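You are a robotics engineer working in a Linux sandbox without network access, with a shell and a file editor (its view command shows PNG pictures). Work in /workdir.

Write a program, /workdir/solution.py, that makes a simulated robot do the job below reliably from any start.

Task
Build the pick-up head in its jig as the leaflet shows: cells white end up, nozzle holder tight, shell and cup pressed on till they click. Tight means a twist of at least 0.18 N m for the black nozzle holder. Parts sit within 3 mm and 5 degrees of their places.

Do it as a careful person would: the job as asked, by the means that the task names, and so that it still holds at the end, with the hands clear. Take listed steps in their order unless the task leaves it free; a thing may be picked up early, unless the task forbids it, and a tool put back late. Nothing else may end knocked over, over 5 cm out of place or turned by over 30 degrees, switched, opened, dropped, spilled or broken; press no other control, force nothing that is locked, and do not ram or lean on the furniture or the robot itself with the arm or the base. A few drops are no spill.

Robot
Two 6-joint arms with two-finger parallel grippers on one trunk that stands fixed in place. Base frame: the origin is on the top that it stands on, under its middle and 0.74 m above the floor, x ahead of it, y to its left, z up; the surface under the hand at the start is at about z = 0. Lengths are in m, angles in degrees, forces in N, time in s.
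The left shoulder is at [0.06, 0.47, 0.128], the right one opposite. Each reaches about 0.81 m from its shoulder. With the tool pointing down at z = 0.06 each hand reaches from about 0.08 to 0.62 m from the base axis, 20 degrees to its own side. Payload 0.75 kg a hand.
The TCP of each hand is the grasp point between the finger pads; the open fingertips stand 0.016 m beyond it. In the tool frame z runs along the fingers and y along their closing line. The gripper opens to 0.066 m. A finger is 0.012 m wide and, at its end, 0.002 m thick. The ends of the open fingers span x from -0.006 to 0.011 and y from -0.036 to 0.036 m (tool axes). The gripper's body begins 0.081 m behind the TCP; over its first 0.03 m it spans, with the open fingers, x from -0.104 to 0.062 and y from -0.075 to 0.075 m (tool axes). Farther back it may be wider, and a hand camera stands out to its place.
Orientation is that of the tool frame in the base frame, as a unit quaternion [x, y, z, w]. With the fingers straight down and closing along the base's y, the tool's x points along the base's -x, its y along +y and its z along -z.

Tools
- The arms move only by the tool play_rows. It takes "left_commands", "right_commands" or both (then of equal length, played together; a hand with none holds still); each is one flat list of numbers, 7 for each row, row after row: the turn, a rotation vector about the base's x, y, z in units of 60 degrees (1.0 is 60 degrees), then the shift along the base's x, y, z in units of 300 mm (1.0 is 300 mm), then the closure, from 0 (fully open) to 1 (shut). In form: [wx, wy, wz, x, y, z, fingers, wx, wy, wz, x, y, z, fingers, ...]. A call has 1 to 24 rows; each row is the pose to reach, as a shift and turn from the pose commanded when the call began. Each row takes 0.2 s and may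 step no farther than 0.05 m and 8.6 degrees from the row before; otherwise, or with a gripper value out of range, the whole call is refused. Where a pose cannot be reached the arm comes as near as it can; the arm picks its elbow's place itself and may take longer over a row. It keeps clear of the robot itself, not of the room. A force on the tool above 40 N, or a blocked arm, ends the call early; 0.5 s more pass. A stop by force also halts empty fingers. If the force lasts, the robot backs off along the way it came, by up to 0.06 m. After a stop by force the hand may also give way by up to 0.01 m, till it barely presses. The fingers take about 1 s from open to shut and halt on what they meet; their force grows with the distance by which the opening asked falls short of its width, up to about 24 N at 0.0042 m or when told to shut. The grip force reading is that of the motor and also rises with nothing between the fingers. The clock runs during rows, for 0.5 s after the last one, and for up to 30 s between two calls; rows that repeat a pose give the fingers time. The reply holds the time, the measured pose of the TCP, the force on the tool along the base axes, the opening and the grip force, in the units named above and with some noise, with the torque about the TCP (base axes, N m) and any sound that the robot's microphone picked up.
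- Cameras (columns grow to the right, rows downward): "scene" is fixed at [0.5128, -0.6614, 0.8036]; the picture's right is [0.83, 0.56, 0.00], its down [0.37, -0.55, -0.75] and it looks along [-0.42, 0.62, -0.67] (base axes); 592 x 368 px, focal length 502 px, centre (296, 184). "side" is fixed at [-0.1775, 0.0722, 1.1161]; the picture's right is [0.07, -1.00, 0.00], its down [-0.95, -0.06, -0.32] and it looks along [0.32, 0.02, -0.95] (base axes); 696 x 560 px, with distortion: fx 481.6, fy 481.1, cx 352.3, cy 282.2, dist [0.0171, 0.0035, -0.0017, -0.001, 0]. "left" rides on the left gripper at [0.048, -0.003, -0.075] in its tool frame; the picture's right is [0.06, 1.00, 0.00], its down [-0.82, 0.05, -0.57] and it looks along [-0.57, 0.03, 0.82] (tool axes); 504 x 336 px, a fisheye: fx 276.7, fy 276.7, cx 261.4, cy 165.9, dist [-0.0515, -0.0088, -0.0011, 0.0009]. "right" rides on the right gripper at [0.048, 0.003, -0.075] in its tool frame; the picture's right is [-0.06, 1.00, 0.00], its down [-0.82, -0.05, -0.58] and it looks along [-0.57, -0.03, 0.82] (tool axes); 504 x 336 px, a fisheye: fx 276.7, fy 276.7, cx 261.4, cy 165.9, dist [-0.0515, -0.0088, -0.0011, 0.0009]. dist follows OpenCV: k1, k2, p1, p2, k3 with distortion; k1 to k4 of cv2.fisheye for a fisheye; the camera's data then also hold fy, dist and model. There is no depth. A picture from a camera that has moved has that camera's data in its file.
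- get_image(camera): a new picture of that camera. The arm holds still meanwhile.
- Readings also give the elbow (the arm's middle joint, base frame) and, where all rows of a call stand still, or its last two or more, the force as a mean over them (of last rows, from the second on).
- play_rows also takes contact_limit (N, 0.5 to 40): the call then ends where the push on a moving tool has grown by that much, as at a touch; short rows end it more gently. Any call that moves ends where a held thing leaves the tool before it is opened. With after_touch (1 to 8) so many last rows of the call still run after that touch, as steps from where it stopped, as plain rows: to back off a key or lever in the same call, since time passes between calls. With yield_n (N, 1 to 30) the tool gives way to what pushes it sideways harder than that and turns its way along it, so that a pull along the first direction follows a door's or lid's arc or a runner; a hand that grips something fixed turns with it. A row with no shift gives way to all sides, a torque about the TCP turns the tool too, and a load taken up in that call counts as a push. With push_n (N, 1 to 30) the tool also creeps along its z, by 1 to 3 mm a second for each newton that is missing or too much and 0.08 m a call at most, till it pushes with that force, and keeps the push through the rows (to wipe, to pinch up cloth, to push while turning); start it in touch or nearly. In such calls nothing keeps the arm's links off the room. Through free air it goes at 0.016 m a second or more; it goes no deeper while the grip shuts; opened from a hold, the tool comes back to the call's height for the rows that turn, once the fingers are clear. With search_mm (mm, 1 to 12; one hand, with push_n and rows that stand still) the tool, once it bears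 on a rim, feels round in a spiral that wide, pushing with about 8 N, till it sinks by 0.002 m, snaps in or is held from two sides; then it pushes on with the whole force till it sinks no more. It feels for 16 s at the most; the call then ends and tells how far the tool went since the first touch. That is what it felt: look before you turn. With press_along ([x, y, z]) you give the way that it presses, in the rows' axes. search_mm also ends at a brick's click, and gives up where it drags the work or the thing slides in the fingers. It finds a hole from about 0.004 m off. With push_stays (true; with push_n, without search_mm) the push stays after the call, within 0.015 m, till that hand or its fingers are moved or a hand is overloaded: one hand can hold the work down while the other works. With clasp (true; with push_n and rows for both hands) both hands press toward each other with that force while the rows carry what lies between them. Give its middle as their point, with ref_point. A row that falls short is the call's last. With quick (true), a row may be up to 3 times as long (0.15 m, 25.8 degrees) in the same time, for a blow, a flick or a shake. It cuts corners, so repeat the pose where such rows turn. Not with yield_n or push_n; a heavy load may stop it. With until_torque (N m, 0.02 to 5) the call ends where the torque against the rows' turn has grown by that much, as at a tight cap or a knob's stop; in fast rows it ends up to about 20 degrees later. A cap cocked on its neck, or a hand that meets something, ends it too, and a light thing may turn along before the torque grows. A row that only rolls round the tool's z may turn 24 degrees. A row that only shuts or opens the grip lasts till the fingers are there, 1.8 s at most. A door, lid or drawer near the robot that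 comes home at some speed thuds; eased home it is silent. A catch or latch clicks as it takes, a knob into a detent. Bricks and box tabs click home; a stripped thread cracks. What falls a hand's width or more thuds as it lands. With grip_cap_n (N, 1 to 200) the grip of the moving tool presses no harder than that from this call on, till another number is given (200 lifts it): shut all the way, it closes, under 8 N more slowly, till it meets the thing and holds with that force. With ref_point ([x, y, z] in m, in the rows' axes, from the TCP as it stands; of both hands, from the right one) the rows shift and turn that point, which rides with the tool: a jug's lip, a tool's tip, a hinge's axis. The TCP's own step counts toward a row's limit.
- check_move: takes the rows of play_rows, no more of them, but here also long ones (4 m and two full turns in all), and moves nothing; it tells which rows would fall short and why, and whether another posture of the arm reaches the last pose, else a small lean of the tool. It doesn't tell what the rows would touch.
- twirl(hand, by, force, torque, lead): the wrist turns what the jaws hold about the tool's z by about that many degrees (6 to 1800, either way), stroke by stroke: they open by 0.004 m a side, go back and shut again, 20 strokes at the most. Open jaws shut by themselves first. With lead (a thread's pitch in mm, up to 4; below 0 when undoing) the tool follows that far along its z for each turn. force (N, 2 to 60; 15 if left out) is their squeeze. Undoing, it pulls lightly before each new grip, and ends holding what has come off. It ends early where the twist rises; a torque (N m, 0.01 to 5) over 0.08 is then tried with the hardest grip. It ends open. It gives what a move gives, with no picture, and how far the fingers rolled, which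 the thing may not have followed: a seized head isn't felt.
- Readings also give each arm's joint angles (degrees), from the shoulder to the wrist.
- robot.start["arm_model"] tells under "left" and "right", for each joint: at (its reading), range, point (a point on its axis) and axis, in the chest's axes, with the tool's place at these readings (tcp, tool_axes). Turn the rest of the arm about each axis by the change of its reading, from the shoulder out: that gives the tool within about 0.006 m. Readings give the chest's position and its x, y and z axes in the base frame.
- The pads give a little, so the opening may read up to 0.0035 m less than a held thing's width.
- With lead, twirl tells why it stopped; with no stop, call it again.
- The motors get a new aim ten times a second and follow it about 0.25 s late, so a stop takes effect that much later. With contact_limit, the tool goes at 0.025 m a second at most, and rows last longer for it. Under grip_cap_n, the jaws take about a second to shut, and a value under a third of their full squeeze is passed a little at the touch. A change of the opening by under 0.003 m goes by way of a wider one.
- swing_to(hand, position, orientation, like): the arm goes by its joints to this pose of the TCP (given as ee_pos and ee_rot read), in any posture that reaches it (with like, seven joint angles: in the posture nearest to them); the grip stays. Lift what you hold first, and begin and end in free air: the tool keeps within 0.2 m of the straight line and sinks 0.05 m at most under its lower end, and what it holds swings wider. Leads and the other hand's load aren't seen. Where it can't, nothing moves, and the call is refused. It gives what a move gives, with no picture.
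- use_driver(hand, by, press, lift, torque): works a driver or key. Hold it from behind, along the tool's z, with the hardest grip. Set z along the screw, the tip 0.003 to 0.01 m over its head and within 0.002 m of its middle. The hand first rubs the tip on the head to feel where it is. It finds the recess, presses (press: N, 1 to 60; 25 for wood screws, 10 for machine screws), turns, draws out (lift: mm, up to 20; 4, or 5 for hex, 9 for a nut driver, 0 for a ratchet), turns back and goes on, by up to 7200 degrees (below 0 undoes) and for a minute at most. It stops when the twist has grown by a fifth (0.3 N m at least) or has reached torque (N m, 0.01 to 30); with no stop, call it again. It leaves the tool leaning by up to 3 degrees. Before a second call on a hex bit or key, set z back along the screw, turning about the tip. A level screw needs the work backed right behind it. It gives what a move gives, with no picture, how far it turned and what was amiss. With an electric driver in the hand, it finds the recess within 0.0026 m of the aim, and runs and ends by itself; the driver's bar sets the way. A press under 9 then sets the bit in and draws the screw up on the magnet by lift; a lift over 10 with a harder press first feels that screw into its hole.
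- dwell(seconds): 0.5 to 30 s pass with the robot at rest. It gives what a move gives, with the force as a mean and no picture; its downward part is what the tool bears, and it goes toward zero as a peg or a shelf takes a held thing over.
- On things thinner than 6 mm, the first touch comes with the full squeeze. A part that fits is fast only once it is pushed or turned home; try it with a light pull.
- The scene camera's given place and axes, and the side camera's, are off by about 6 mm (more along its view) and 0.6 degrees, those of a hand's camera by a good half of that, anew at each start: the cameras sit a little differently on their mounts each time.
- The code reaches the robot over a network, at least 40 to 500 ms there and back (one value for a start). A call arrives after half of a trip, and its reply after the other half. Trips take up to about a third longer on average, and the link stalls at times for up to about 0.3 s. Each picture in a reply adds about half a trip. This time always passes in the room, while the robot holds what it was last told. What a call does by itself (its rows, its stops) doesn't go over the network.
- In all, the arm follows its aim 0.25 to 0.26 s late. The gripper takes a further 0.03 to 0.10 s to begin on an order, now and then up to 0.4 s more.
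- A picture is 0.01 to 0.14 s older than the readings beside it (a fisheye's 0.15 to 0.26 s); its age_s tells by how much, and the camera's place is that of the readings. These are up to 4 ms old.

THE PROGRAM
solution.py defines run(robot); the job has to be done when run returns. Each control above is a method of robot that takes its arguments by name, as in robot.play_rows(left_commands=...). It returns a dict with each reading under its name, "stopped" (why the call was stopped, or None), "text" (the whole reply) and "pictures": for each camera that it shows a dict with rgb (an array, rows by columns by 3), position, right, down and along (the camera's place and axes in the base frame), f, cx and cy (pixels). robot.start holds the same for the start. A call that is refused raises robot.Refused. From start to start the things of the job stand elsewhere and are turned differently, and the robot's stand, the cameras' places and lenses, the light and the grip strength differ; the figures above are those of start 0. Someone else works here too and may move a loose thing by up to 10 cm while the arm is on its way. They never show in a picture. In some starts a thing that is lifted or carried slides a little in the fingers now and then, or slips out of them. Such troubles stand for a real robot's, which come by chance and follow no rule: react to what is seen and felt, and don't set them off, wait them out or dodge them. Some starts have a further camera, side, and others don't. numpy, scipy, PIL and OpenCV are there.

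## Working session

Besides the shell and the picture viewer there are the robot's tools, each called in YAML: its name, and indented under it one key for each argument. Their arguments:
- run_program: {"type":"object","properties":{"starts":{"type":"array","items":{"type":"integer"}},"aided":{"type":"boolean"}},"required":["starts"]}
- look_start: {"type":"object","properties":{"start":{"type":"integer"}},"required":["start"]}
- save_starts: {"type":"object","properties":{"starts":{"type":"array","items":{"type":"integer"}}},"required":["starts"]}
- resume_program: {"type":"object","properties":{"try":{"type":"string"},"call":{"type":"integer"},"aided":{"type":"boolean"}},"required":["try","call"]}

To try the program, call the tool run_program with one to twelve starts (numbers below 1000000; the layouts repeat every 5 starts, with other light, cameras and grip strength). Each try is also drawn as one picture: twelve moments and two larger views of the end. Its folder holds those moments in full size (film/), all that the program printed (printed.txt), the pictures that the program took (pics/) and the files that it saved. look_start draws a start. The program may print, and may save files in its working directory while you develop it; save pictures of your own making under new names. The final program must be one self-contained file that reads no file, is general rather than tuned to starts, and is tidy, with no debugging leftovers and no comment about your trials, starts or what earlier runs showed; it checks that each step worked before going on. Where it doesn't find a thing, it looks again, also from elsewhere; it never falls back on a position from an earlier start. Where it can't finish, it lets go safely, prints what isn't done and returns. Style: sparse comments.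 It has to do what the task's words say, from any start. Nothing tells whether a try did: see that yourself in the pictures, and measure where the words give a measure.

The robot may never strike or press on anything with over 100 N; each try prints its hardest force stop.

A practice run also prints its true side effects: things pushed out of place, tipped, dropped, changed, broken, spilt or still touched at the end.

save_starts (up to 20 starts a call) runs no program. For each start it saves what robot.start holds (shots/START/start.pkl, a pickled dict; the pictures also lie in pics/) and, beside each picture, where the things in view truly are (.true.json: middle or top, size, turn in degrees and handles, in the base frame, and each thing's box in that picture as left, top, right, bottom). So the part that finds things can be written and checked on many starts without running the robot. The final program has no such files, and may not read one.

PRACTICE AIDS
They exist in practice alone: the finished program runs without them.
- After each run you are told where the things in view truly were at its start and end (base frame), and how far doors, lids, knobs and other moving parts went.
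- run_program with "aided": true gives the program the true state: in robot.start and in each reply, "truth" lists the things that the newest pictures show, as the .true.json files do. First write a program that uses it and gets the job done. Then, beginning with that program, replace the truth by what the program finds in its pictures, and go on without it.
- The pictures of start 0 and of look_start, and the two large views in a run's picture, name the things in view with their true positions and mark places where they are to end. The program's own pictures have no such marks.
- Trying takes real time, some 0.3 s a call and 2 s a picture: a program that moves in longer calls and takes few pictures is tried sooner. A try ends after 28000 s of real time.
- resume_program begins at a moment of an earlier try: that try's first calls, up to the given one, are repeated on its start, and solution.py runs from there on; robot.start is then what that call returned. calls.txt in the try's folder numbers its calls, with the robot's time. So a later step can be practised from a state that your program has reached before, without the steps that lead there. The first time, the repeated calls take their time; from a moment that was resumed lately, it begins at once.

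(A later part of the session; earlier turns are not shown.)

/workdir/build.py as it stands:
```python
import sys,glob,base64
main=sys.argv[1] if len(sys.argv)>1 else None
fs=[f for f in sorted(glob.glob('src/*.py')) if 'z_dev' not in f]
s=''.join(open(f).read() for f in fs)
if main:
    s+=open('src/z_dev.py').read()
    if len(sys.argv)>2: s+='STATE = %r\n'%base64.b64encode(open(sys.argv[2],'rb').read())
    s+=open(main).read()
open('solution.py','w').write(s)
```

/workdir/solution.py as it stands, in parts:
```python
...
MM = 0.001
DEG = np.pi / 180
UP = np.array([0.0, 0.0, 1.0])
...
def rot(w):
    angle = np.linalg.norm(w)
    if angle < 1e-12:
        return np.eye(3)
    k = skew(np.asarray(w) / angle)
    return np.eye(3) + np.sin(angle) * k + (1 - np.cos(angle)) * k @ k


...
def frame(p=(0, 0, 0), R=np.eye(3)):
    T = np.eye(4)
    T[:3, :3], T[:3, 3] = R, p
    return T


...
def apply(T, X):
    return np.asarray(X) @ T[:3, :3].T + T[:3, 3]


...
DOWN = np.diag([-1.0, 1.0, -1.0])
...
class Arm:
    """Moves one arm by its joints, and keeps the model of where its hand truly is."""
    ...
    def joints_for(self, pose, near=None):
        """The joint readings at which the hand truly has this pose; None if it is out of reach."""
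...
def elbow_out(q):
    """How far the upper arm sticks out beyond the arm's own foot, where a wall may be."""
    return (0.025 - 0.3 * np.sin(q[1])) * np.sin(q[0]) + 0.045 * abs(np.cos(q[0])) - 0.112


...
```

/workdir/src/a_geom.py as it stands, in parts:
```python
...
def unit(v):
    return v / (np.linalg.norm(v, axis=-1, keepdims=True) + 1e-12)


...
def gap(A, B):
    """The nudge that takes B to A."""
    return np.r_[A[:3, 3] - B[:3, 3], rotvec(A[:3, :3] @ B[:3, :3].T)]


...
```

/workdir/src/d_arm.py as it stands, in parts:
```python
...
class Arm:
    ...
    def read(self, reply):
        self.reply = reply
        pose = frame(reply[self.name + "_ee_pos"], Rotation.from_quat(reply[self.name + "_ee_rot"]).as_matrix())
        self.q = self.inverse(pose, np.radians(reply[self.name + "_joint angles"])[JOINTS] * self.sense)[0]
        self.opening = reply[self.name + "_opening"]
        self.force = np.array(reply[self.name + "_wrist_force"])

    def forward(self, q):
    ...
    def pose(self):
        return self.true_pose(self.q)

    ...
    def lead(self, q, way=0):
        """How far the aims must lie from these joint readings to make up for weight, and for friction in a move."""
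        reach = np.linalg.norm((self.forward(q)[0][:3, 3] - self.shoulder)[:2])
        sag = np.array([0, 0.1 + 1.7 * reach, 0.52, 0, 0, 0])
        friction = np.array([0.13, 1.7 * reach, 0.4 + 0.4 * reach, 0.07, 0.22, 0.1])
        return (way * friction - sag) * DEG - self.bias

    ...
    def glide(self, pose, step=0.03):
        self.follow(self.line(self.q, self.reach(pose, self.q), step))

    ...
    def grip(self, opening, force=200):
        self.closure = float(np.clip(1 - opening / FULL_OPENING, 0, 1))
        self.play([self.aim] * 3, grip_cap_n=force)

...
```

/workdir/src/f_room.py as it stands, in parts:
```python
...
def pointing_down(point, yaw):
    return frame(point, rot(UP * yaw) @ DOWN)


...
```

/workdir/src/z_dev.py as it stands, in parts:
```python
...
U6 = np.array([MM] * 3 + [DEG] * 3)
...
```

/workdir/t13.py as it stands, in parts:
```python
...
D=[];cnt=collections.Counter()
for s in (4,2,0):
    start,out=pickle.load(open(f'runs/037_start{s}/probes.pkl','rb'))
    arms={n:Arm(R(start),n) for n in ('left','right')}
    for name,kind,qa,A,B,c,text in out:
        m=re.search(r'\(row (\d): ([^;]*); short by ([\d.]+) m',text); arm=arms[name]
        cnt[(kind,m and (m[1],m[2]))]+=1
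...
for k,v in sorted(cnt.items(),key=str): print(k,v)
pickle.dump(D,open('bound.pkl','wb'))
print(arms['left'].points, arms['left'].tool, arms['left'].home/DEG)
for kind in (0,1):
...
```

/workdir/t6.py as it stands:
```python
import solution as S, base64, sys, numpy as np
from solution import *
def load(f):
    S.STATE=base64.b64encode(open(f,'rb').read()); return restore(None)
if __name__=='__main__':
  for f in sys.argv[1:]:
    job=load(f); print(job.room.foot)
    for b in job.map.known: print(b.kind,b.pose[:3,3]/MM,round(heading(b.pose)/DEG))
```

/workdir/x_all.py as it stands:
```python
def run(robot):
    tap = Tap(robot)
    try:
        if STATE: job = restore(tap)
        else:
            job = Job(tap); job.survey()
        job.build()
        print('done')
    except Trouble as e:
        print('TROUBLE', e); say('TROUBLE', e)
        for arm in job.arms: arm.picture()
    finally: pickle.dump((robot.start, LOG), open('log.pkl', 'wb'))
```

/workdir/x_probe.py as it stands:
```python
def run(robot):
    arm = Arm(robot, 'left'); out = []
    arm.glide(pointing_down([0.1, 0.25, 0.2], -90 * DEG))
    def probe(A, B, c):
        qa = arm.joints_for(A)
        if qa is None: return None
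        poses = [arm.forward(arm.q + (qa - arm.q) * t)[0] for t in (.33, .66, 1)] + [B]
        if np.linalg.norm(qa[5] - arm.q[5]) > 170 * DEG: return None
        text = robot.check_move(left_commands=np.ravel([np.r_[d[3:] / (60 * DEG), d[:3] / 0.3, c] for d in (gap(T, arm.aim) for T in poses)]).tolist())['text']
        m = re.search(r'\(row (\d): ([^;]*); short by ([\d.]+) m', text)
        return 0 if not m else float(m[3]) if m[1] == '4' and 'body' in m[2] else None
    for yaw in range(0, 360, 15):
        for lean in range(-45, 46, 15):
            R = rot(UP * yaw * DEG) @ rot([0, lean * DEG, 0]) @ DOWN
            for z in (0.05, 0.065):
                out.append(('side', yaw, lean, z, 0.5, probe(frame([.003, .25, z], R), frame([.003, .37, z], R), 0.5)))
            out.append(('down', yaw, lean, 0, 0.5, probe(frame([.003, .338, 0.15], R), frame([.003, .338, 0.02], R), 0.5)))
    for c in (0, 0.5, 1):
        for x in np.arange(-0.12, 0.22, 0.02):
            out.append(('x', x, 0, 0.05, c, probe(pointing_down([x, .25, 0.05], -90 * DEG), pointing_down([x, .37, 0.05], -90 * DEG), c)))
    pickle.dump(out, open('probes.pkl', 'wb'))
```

```bash
cd /workdir && sed -i 's/arm.glide(pointing_down(\[0.1, 0.25, 0.2\], -90 \* DEG))/arm.glide(pointing_down([0.28, 0.38, 0.28], -30 * DEG))/' x_probe.py && python3 build.py x_probe.py; cat > t17.py <<'E'
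import pickle,numpy as np
from solution import *
class R:
    def __init__(s,st): s.start=st
    def swing_to(s,**k): return s.start
arm=Arm(R(pickle.load(open('runs/037_start2/probes.pkl','rb'))[0]),'left')
out=pickle.load(open('runs/039_start2/probes.pkl','rb'))
f=lambda v,o,s:'   .' if v is None else '%4d'%(o+s*v*1000)
print('yaw: max y at z=50 | z=65 | lowest z | elbow; leans -45..45')
for yaw in range(0,360,15):
    g=lambda k,z:[o[5] for o in out if o[0]==k and o[1]==yaw and o[3]==z]
    el=[arm.joints_for(frame([.003,.338,.055],rot(UP*yaw*DEG)@rot([0,l*DEG,0])@DOWN)) for l in range(-45,46,15)]
    print('%3d'%yaw,''.join(f(v,370,-1) for v in g('side',.05)),'|',''.join(f(v,370,-1) for v in g('side',.065)),'|',''.join(f(v,20,1) for v in g('down',0)),'|',''.join('   .' if q is None else '%4d'%(elbow_out(q)/MM) for q in el))
for c in (0,.5,1): print(c,''.join(f(o[5],370,-1) for o in out if o[0]=='x' and o[4]==c))
E
```

```text
(no output)
```

run_program:
  starts: [2]

```text
start 2: the program ran to its end; ended at 44 s after 508 calls; force stops 0; side effects: none; picture: runs/039_start2/film.png
truly, at the start (base frame, m): purple cell middle [0.003, 0.338, 0.029], turned 93.0 degrees; purple cell middle [0.005, 0.293, 0.029], turned 93.0 degrees; small air pump middle [0.007, 0.248, 0.03], turned 93.0 degrees; yellow filter middle [0.009, 0.203, 0.016], turned 93.0 degrees; green seal ring middle [0.033, -0.097, 0.015], turned 63.0 degrees; white shell middle [0.104, 0.336, 0.035], turned -98.0 degrees; black nozzle holder middle [0.173, 0.001, 0.026], turned 103.0 degrees; red suction cup middle [0.131, -0.231, 0.009], turned 115.0 degrees; leaflet middle [0.439, -0.53, 0.133], turned -90.0 degrees; white sample box right lid wing middle [0.201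, -0.499, 0.002], turned to 0.0 degrees (shut 90.0, open 0.0); white sample box right back ear middle [0.212, -0.6, 0.002], turned to 0.0 degrees (shut 90.0, open 0.0); white sample box right side middle [0.212, -0.702, 0.002], turned to -0.0 degrees (shut 90.0, open 0.0); white sample box lid middle [0.1, -0.502, 0.002], turned to -0.0 degrees (shut 90.0, open 0.0); white sample box lid flap middle [0.1, -0.41, 0.002], turned to 0.0 degrees (shut 90.0, open 0.0); white sample box back wall middle [0.1, -0.599, 0.002], turned to -0.0 degrees (shut 90.0, open 0.0); white sample box middle [0.1, -0.702, 0.002], turned 0.0 degrees
truly, at the end (base frame, m): purple cell middle [0.003, 0.338, 0.029], turned 93.0 degrees; purple cell middle [0.005, 0.293, 0.029], turned 93.0 degrees; small air pump middle [0.007, 0.248, 0.03], turned 93.0 degrees; yellow filter middle [0.009, 0.203, 0.016], turned 93.0 degrees; green seal ring middle [0.033, -0.097, 0.015], turned 63.0 degrees; white shell middle [0.104, 0.336, 0.035], turned -98.0 degrees; black nozzle holder middle [0.173, 0.001, 0.026], turned 103.0 degrees; red suction cup middle [0.131, -0.231, 0.009], turned 115.0 degrees; leaflet middle [0.439, -0.53, 0.133], turned -90.0 degrees; white sample box right lid wing middle [0.201, -0.499, 0.002], turned to 0.0 degrees (shut 90.0, open 0.0); white sample box right back ear middle [0.212, -0.6, 0.002], turned to 0.0 degrees (shut 90.0, open 0.0); leaflet middle [0.369, 0.106, 0.133], turned -92.0 degrees; white sample box right side middle [0.212, -0.702, 0.002], turned to -0.0 degrees (shut 90.0, open 0.0); white sample box lid middle [0.1, -0.502, 0.002], turned to -0.0 degrees (shut 90.0, open 0.0); white sample box lid flap middle [0.1, -0.41, 0.002], turned to 0.0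 degrees (shut 90.0, open 0.0); white sample box back wall middle [0.1, -0.599, 0.002], turned to -0.0 degrees (shut 90.0, open 0.0)
truly, parts that move: white sample box right lid wing turns from 90 (shut) to 0 (open) degrees: 0 at the start, 0 to 0 on the way, 0 at the end; white sample box right back ear turns from 90 (shut) to 0 (open) degrees: 0 at the start, 0 to 0 on the way, 0 at the end; white sample box right side turns from 90 (shut) to 0 (open) degrees: -0 at the start, -0 to -0 on the way, -0 at the end; white sample box lid turns from 90 (shut) to 0 (open) degrees: -0 at the start, -0 to -0 on the way, -0 at the end; white sample box lid flap turns from 90 (shut) to 0 (open) degrees: 0 at the start, 0 to 0 on the way, 0 at the end; white sample box back wall turns from 90 (shut) to 0 (open) degrees: -0 at the start, -0 to -0 on the way, -0 at the end
```

```bash
cd /workdir && python3 t17.py
```

```text
yaw: max y at z=50 | z=65 | lowest z | elbow; leans -45..45
  0  320 314 308 303 301 299 291 |  322 318 314 310 305 302 301 |  109 109 109 108 108 103 100 |  -55 -15  32  76  84  62   4
 15  329 326 315 305 296 288 272 |  329 328 321 314 305 294 287 |  104 105 105  99  97  97 112 |  -65 -22  27  76 101  92  30
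 30  336 340 332 317 301 288 276 |  336 340 336 326 313 296 279 |    .  20  69  82  88  90 145 |  -75 -28  23  76 118 126  54
 45    .   . 352 337 314 259   . |    .   . 354 345 326 295   . |    .   .   .  50  77 107 136 |    . -34  20  76 130 162  78
 60    .   .   .   . 300   .   . |    .   .   .   . 320 265   . |    .   .   .   .   . 137   . |    .   .   .   . 133 183   .
 75    .   .   .   .   .   .   . |    .   .   .   .   .   .   . |    .   .   .   .   .   .   . |    .   .   .  76 124 136   .
 90    .   .   .   .   .   .   . |    .   .   .   .   .   .   . |    .   .   .   .   .   .   . |    . -39  22  76 107  58   .
105    .   .   .   .   .   .   . |    .   .   .   .   .   .   . |    .   .   .   .   .   .   . |  -98 -34  27  76  87  20   .
120    .   .   .   .   .   .   . |    .   .   .   .   .   .   . |    .   .   .   .   .   .   . |  -88 -27  34  76  70   6   .
135    .   .   .   .   .   .   . |    .   .   .   .   .   .   . |    .   .   .   .   .   .   . |  -67 -11  43  76  57   0 -46
150  315 312 309 305 304 304 302 |  318 317 316 312 309 305 303 |  107 109 108 106 106 105 101 |  -44  11  55  76  47  -4 -44
165  307 307 307 307 308 308 309 |  312 313 311 312 313 315 314 |  109 109 108 106 106 106 104 |  -20  35  68  76  38  -9 -47
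180  299 299 299 303 308 314 320 |  299 302 305 311 314 318 321 |  107 108 109 108 107 105 103 |    5  62  84  76  32 -15 -55
195  285 288 296 307 319 328 326 |  286 296 308 315 323 328 326 |  106 102 103 106 105 105 105 |   30  92 101  76  27 -22 -65
210  275 286 299 321 338 335 332 |  280 300 316 329 338 335 332 |  142  92  91  88 100  99  98 |   55 126 117  76  22 -28 -75
225  280 293 315 342 348 346 342 |  280 315 334 347 348 346 344 |  134  80  69  47  20  20  20 |   78 162 130  76  20 -34 -85
240  262 280 330 351 361 356 355 |  263 320 350 361 361 356 355 |  131  78  54  20  20  20  20 |    . 183 133  76  19 -38 -93
255    . 274 334 348 354 350 347 |  259 323 346 352 354 350 347 |    .  78  55  20  20  20  20 |    . 136 124  76  19 -40 -98
270  263 276 321 338 345 342 340 |  263 319 334 342 345 342 340 |    .  82  70  50  20  20  20 |    .  58 107  76  22 -39-100
285  281 296 308 324 336 333 332 |  287 302 321 329 336 334 332 |    .  97  93  92 103 101 100 |    .  21  87  76  27 -34 -98
300  276 286 297 312 323 328 327 |  281 293 310 319 325 328 327 |    . 103 109 108 105 105 105 |    .   6  71  76  34 -27 -88
315  273 288 294 304 313 320 325 |  286 294 305 313 318 321 325 |  104 109 109 108 108 107 105 |  -46   0  57  76  43 -11 -67
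330  296 303 303 304 308 312 315 |  303 304 308 312 314 317 318 |  109 111 109 108 108 107 105 |  -44  -4  47  76  55  11 -44
345  310 309 308 308 309 308 308 |  315 314 314 313 312 312 313 |  109 111 109 108 108 107 105 |  -47  -9  38  76  68  35 -20
0  370 370 370 352 341 338 337 341 348 341 338 337 341 351 353 358 370
0.5  370 370 370 352 341 338 337 341 348 341 338 337 341 351 353 358 370
1  370 370 370 352 341 338 337 341 348 341 338 337 341 351 353 358 370
```

```bash
cd /workdir && python3 build.py x_all.py && cat > t18.py <<'E'
from t6 import *
import glob
for f in ['runs/031_start0/state_2.pkl']+[f'runs/035_start{s}/state_{k}.pkl' for s,k in ((1,3),(2,1),(3,3),(4,5),(5,3))]:
    job=load(f); print(f, 'jig',job.jig.pose[:3,3]/MM,'rack',job.rack.pose[:3,3]/MM)
    for a in job.arms:
        T=frame([.03,.338*a.side,.05],rot(UP*-110*a.side*DEG)@rot([0,25*DEG,0])@DOWN); q=a.joints_for(T)
        print('  ',a.name,a.offsets/DEG,a.shift/MM,'read-true',gap(a.forward(q)[0],T)/U6,'aim-read',gap(a.forward(q+a.lead(q))[0],a.forward(q)[0])[:3]/MM)
E
python3 t18.py
```

```text
runs/031_start0/state_2.pkl jig [145.28  86.11   0.04] rack [ 36.15 186.91  -0.04]
   left [-0.72 -0.7  -0.16  3.61 -2.03  1.13] [0.02 0.47 0.28] read-true [12.13  4.14  1.05  2.27 -3.25 -4.05] aim-read [-1.15 -3.75  1.83]
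   right [ 0.54 -0.14  0.21 -0.68  0.29 -0.66] [-0.02 -0.47  0.34] read-true [ 0.29  3.03 -0.78  0.26 -0.29  1.65] aim-read [-0.77  2.24  1.21]
runs/035_start1/state_3.pkl jig [92.59 40.77  0.02] rack [ 62.22 238.36   0.05]
   left [ 0.26  0.3  -0.26 -1.51 -0.08  0.91] [-0.25 -1.6  -0.41] read-true [-4.05  4.48  0.96  0.54  1.57  0.58] aim-read [-0.84 -3.49  2.32]
   right [-0.39  0.33 -0.36  1.7  -0.39 -1.04] [0.25 1.6  0.23] read-true [-3.95 -6.51  0.18 -1.06  1.46 -0.58] aim-read [-0.96  2.8   1.61]
runs/035_start2/state_1.pkl jig [150.99  87.09   0.02] rack [ 19.17 270.03   0.  ]
   left [-1.03 -0.62  0.11  5.27 -4.6  -2.05] [-0.09  0.47  0.85] read-true [18.63  8.07  6.5   3.54 -6.08 -2.48] aim-read [-1.14 -2.45  1.21]
   right [ 1.21  0.1  -0.46  0.17  0.17 -1.43] [ 0.09 -0.47  0.8 ] read-true [-2.34 -3.26 -1.73 -0.67  0.42  2.44] aim-read [-1.42  3.42  1.86]
runs/035_start3/state_3.pkl jig [88.41 39.57  0.02] rack [ 21.29 240.95   0.02]
   left [-0.95 -0.34  0.15  2.05  1.45  3.69] [2.64 0.27 0.34] read-true [-0.34 -6.61 -2.66 -0.94  0.32 -5.67] aim-read [-1.46 -4.23  2.26]
   right [ 0.13 -0.18 -0.22 -0.71 -0.57  0.33] [-2.64 -0.27  0.46] read-true [ 5.84 -3.02 -0.55 -0.97 -1.19  0.34] aim-read [-0.92  3.64  1.31]
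runs/035_start4/state_5.pkl jig [   4.88 -138.45    0.  ] rack [ 131.56 -241.74    0.09]
   left [-0.27 -1.    0.29  1.98 -0.74  0.86] [-0.47  0.25  0.26] read-true [ 6.57 -0.19 -0.46  1.23 -1.71 -2.44] aim-read [-1.58 -3.53  1.88]
   right [-0.33  0.05 -0.09  1.42  2.4   1.34] [ 0.47 -0.25  0.44] read-true [-5.94  6.01 -4.08  2.02  1.03 -2.4 ] aim-read [-0.91  3.7   1.95]
runs/035_start5/state_3.pkl jig [144.73  87.31   0.03] rack [ 36.11 189.42  -0.02]
   left [-0.63 -0.73 -0.11  3.6  -1.98  1.02] [0.25 1.6  0.13] read-true [11.09  1.38  1.66  2.23 -3.17 -3.91] aim-read [-0.95 -3.49  1.52]
   right [ 0.9   0.25 -0.32 -1.01  0.47 -0.58] [-0.25 -1.6   0.34] read-true [ 1.56  1.67 -0.9   0.44 -0.48  2.13] aim-read [-1.09  3.23  1.86]
```

```bash
cd /workdir && cat > x_probe.py <<'E'
def run(robot):
    rng = np.random.default_rng(5)
    arms = [Arm(robot, 'left'), Arm(robot, 'right')]; out = []
    for a in arms: a.glide(pointing_down([0.28, 0.38 * a.side, 0.28], -30 * a.side * DEG))
    for opening in (0.0, 0.03):
        for a in arms: a.grip(opening)
        n0 = len(out)
        while len(out) < n0 + 650:
            arm = arms[rng.integers(2)]; kind = int(rng.random() < 0.3); m = np.array([1, arm.side, 1])
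            if kind == 0:
                az = rng.uniform(-160, -20) * DEG; d = np.array([np.cos(az), np.sin(az), 0]); z = rng.uniform(0.02, 0.11)
                b = np.array([0.06, 0.47, z]) + d * rng.uniform(0.06, 0.1); a = b + d * 0.16
                if rng.random() < 0.25: b = np.array([0.06, 0.47, 0.02]) + d * rng.uniform(0.08, 0.14); a = b + UP * 0.15
            else:
                az = rng.uniform(-70, 150) * DEG; d = np.array([np.cos(az), np.sin(az), 0]); z = rng.uniform(0.02, 0.15)
                b = np.array([-0.02 + rng.normal() * .02, rng.uniform(-0.12, 0.04), z]); a = np.array([0, 0, z + rng.uniform(0, .05)]) + d * 0.19
            a, b = a * m, b * m
            axis = unit(np.cross(UP, (a + b) / 2 - arm.shoulder))
            R = rot(axis * (rng.uniform(-45, 15) if kind else rng.uniform(0, 45)) * DEG) @ rot(np.cross(axis, UP) * rng.normal() * 8 * DEG) @ rot(UP * rng.uniform(-np.pi, np.pi)) @ DOWN
            A, B = frame(a, R), frame(b, R)
            qa = arm.joints_for(A)
            if qa is None or abs(qa[5]) > 130 * DEG: continue
            poses = [arm.forward(arm.q + (qa - arm.q) * t)[0] for t in (.33, .66, 1)] + [B]
            try: text = robot.check_move(**{arm.name + '_commands': np.ravel([np.r_[d[3:] / (60 * DEG), d[:3] / 0.3, arm.closure] for d in (gap(T, arm.aim) for T in poses)]).tolist()})['text']
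            except robot.Refused as e: text = 'refused ' + str(e)
            out.append((arm.name, kind, qa, A, B, arm.opening, text))
    pickle.dump((robot.start, out), open('probes.pkl', 'wb'))
E
python3 build.py x_probe.py; python3 - <<'E'
s=open('/workdir/t13.py').read()
s=s.replace("for s in (4,2,0):\n    start,out=pickle.load(open(f'runs/037_start{s}/probes.pkl','rb'))","for s in ('037_start4','037_start2','037_start0','040_start0'):\n    start,out=pickle.load(open(f'runs/{s}/probes.pkl','rb'))")
s=s.replace("arm=arms[name]","arm=arms[name]; c=c if '040' in s else 0.066")
s=s[:s.index("print(arms['left']")]
open('/workdir/t13.py','w').write(s)
E
```

```text
(no output)
```

run_program:
  starts: [0]

```text
start 0: the program ran to its end; ended at 259 s after 1308 calls; force stops 0; side effects: none; picture: runs/040_start0/film.png
truly, at the start (base frame, m): purple cell middle [0.015, 0.256, 0.029], turned 103.0 degrees; purple cell middle [0.026, 0.212, 0.029], turned 103.0 degrees; small air pump middle [0.036, 0.168, 0.03], turned 103.0 degrees; yellow filter middle [0.046, 0.124, 0.016], turned 103.0 degrees; green seal ring middle [0.171, -0.023, 0.015], turned 82.0 degrees; white shell middle [0.164, 0.212, 0.035], turned -95.0 degrees; black nozzle holder middle [0.117, -0.131, 0.026], turned 128.0 degrees; red suction cup middle [0.211, -0.146, 0.009], turned 115.0 degrees; leaflet middle [0.439, -0.53, 0.133], turned -90.0 degrees; white sample box right lid wing middle [0.201, -0.499, 0.002], turned to 0.0 degrees (shut 90.0, open 0.0); white sample box right back ear middle [0.212, -0.6, 0.002], turned to 0.0 degrees (shut 90.0, open 0.0); white sample box right side middle [0.212, -0.702, 0.002], turned to -0.0 degrees (shut 90.0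, open 0.0); white sample box lid middle [0.1, -0.502, 0.002], turned to -0.0 degrees (shut 90.0, open 0.0); white sample box lid flap middle [0.1, -0.41, 0.002], turned to 0.0 degrees (shut 90.0, open 0.0); white sample box back wall middle [0.1, -0.599, 0.002], turned to -0.0 degrees (shut 90.0, open 0.0); grey end plate middle [0.14, 0.09, 0.018], turned -90.0 degrees
truly, at the end (base frame, m): purple cell middle [0.015, 0.256, 0.029], turned 103.0 degrees; purple cell middle [0.026, 0.212, 0.029], turned 103.0 degrees; small air pump middle [0.036, 0.168, 0.03], turned 103.0 degrees; yellow filter middle [0.046, 0.124, 0.016], turned 103.0 degrees; green seal ring middle [0.171, -0.023, 0.015], turned 82.0 degrees; white shell middle [0.164, 0.212, 0.035], turned -95.0 degrees; black nozzle holder middle [0.117, -0.131, 0.026], turned 128.0 degrees; red suction cup middle [0.211, -0.146, 0.009], turned 115.0 degrees; leaflet middle [0.439, -0.53, 0.133], turned -90.0 degrees; white sample box right lid wing middle [0.201, -0.499, 0.002], turned to 0.0 degrees (shut 90.0, open 0.0); white sample box lid flap middle [0.1, -0.41, 0.002], turned to 0.0 degrees (shut 90.0, open 0.0); white sample box lid middle [0.1, -0.502, 0.002], turned to -0.0 degrees (shut 90.0, open 0.0); white sample box right back ear middle [0.212, -0.6, 0.002], turned to 0.0 degrees (shut 90.0, open 0.0); white sample box back wall middle [0.1, -0.599, 0.002], turned to -0.0 degrees (shut 90.0, open 0.0); parts block middle [0.031, 0.19, 0.007], turned -77.0 degrees; grey end plate middle [0.14, 0.09, 0.018], turned -90.0 degrees
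truly, parts that move: white sample box right lid wing turns from 90 (shut) to 0 (open) degrees: 0 at the start, 0 to 0 on the way, 0 at the end; white sample box right back ear turns from 90 (shut) to 0 (open) degrees: 0 at the start, 0 to 0 on the way, 0 at the end; white sample box right side turns from 90 (shut) to 0 (open) degrees: -0 at the start, -0 to -0 on the way, -0 at the end; white sample box lid turns from 90 (shut) to 0 (open) degrees: -0 at the start, -0 to -0 on the way, -0 at the end; white sample box lid flap turns from 90 (shut) to 0 (open) degrees: 0 at the start, 0 to 0 on the way, 0 at the end; white sample box back wall turns from 90 (shut) to 0 (open) degrees: -0 at the start, -0 to -0 on the way, -0 at the end
```

```bash
cd /workdir && python3 t13.py | grep -v joint; cat > t15.py <<'E'
import pickle,numpy as np,cv2
from solution import *
D=[d for d in pickle.load(open('bound.pkl','rb')) if d[1]==0 and d[2]<0.01 and d[5]]
im=np.full((600,1500,3),255,np.uint8)
for n,k,c,q,T,b,d in D:
    s=1 if n=='left' else -1; p=apply(T,[0.004,0,0.01])*[1,s,1]*1000; r=np.hypot(p[0]-50,p[1]-470)
    col=tuple(int(x) for x in cv2.applyColorMap(np.uint8([[np.clip(p[2]/130*255,0,255)]]),cv2.COLORMAP_JET)[0,0])
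    cv2.circle(im,(int(480+(p[0]-60)*3),int(50+(470-p[1])*3)),4,col,-1 if s>0 else 2)
    az=np.arctan2(p[1]-470,p[0]-60)/DEG
    col=tuple(int(x) for x in cv2.applyColorMap(np.uint8([[np.clip((az+150)/120*255,0,255)]]),cv2.COLORMAP_JET)[0,0])
    cv2.circle(im,(int(900+r*3),int(580-p[2]*3)),3,col,-1)
for v in range(0,200,20):
    cv2.putText(im,str(v),(900+v*3,595),0,.4,0); cv2.putText(im,str(v),(900,580-v*3),0,.4,0); cv2.putText(im,str(v),(5,50+v*3),0,.4,0)
for v in range(-160,161,40): cv2.putText(im,str(v),(int(480+v*3),20),0,.4,0)
cv2.imwrite('v/b.png',im)
E
python3 t15.py
```

```text
(1, ('3', "the arm can't take that pose from this posture")) 1
(np.int64(0), ('4', "the arm would meet the robot's body")) 1625
(np.int64(0), None) 201
(np.int64(1), ('3', "the arm would meet the robot's body")) 33
(np.int64(1), ('4', "the arm can't take that pose from this posture")) 1
(np.int64(1), ('4', "the arm would meet the robot's body")) 1164
(np.int64(1), ('4', 'the arm is stretched')) 20
(np.int64(1), None) 29
```

View /workdir/v/b.png

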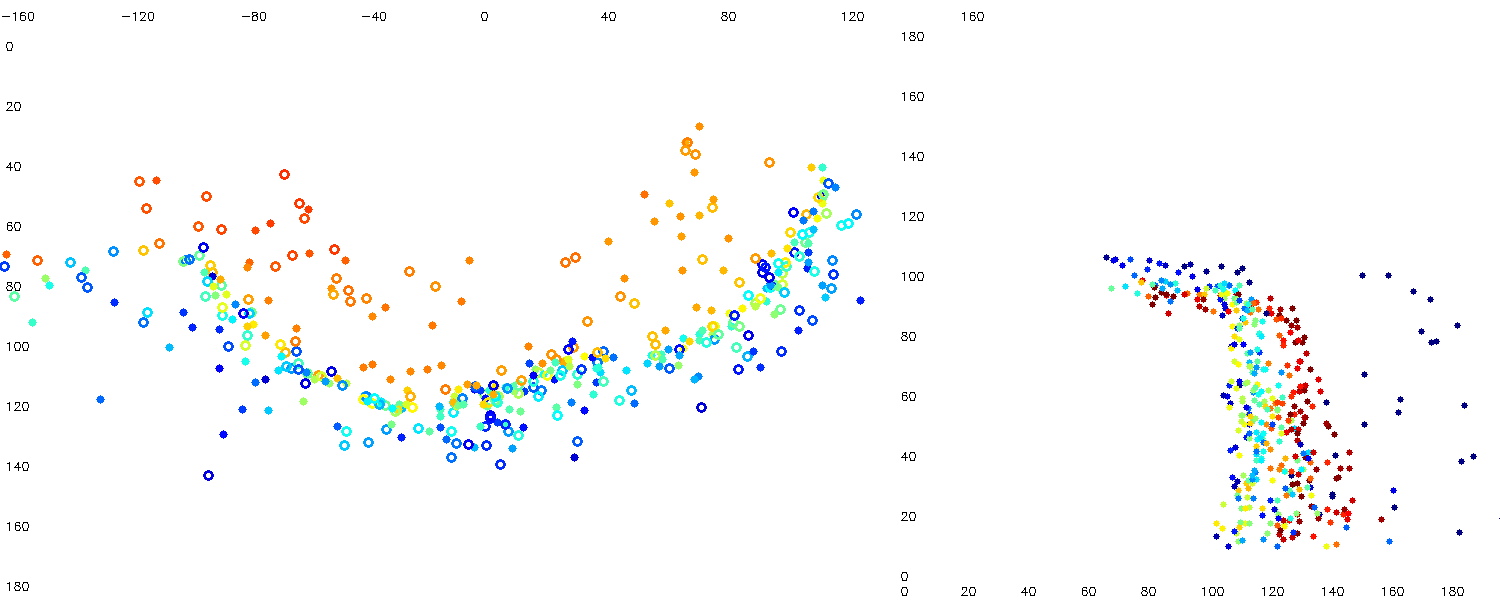

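```bash
cd /workdir && cat > t14.py <<'E'
import pickle,numpy as np,collections
from solution import *
from scipy.optimize import least_squares
D=pickle.load(open('bound.pkl','rb'))
side=np.array([1 if d[0]=='left' else -1 for d in D]); kind=np.array([d[1] for d in D]); c=np.array([d[2] for d in D])*1000; Q=np.array([d[3] for d in D]); T=np.array([d[4] for d in D]); B=np.array([d[5] for d in D])==1
N=len(D)
def seg(X,a,b):
    d=b-a; t=(((X-a)@d)/(d@d)).clip(0,1)
    return np.linalg.norm(X-a-t[...,None]*d,axis=-1)
def drum(X,cx,cy,hx,hy,R,top):
    s=np.linalg.norm((abs(X[...,:2]-[cx,cy])-[hx,hy]).clip(0),axis=-1)-R; e=X[...,2]-top
    return np.hypot(s.clip(0),e.clip(0))+np.maximum(s,e).clip(None,0)
F0=np.array([[4,3,12,6],[4,10,-8,12],[0,15,-30,20],[0,20,-55,30.]])
H0=np.array([[0,53,-91,37],[-95,9,-114,28],[-55,0,-118,21],[56,7,-83,15],[0,0,-217,36.]])
C0=np.array([35,470,0,0,115,85, 100,470,0,0,80,80, -60,470,40,0,60,90, 0,0,0,0,44,60, 16,54,-141,11.])
def balls(p):
    F=p[:F0.size].reshape(-1,4); H=p[F0.size:F0.size+H0.size].reshape(-1,4)
    P=np.concatenate([F[None,:,:3]+np.c_[0*c,c/2,0*c][:,None],np.tile(H[:,:3],(N,1,1))],1); r=np.r_[F[:,3],H[:,3]]
    P=np.concatenate([P,P*[1,-1,1]],1); r=np.r_[r,r]
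    X=np.einsum('nij,nkj->nki',T[:,:3,:3],P)+T[:,None,:3,3]*1000
    X[...,1]*=side[:,None]
    return X,r
def clear(p,parts=False):
    X,r=balls(p); C=p[-C0.size:]
    out=np.array([drum(X,*C[6*i:6*i+6]) for i in range(4)]+[seg(X,np.array([C[24],0,C[25]]),np.array([C[26],0,500]))-C[27]])-r
    return out if parts else out.min((0,2))
p0=np.r_[F0.ravel(),H0.ravel(),C0]
w=np.full(len(p0),0.3); k=F0.size+H0.size
for i in range(4): w[k+6*i+1]=50; w[k+6*i+3]=50; w[k+6*i+2]=50 if i!=2 else .3
f=lambda p:(lambda cl:np.r_[np.where(B,cl,np.minimum(cl,0)),(p-p0)*w])(clear(p))
r=least_squares(f,p0,loss='soft_l1',f_scale=3,max_nfev=40); p=r.x
print(p[:k].reshape(-1,4).round(),p[k:k+24].reshape(-1,6).round(),p[-4:].round(),sep='\n')
cl=clear(p)
for kk in (0,1):
  for lo,hi in ((-1,10),(10,50),(50,70)): print(kk,lo,np.percentile(cl[B&(kind==kk)&(c>lo)&(c<hi)],[0,1,5,25,50,75,95,99,100]))
o=clear(p,True); wi=o.transpose(1,0,2).reshape(N,-1).argmin(1); K=o.shape[2]
print(sorted(collections.Counter(zip((wi//K)[B].tolist(),(wi%(K//2))[B].tolist())).items()))
E
timeout 550 python3 t14.py
```

```text
[[   4.   -0.   12.   11.]
 [   3.    3.   -8.   17.]
 [   0.    5.  -30.   24.]
 [   1.    7.  -54.   33.]
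 [  -3.   53.  -91.   30.]
 [ -94.    8. -114.   23.]
 [ -55.    1. -118.   22.]
 [  54.    5.  -84.   11.]
 [   2.   -3. -214.   33.]]
[[ 50. 470.  -0.   0. 105.  85.]
 [ 78. 470.   0.   0.  99.  81.]
 [-53. 470.  46.  -0.  60.  94.]
 [ -0.  -0.  -0.   0.  48.  54.]]
[  17.   54. -142.   17.]
0 -1 [-12.43  -9.76  -7.08  -3.13  -0.43   1.52   3.86   5.27   8.99]
0 10 [-9.93 -8.13 -6.07 -2.58 -0.12  1.84  4.85  6.67 18.66]
0 50 [-10.57  -7.43  -5.43  -1.63   0.48   2.8   16.03  23.01  31.83]
1 -1 [-8.81 -6.43 -4.49 -1.99 -0.09  2.01  6.02 12.78 23.5 ]
1 10 [-10.22  -8.07  -5.26  -2.07  -0.44   2.04   6.21  12.6   36.6 ]
1 50 [-15.12  -7.21  -4.36  -1.79   0.1    1.72   5.67  10.35  44.46]
[((0, 0), 666), ((0, 1), 98), ((0, 2), 81), ((0, 3), 63), ((0, 4), 2), ((1, 0), 318), ((1, 1), 74), ((1, 2), 51), ((1, 3), 51), ((2, 0), 135), ((2, 1), 25), ((2, 2), 16), ((2, 3), 38), ((2, 4), 6), ((2, 7), 1), ((3, 0), 103), ((3, 1), 41), ((3, 2), 21), ((3, 3), 8), ((3, 5), 1), ((4, 0), 131), ((4, 1), 35), ((4, 2), 43), ((4, 3), 180), ((4, 4), 240), ((4, 5), 233), ((4, 6), 9), ((4, 7), 104), ((4, 8), 15)]
```

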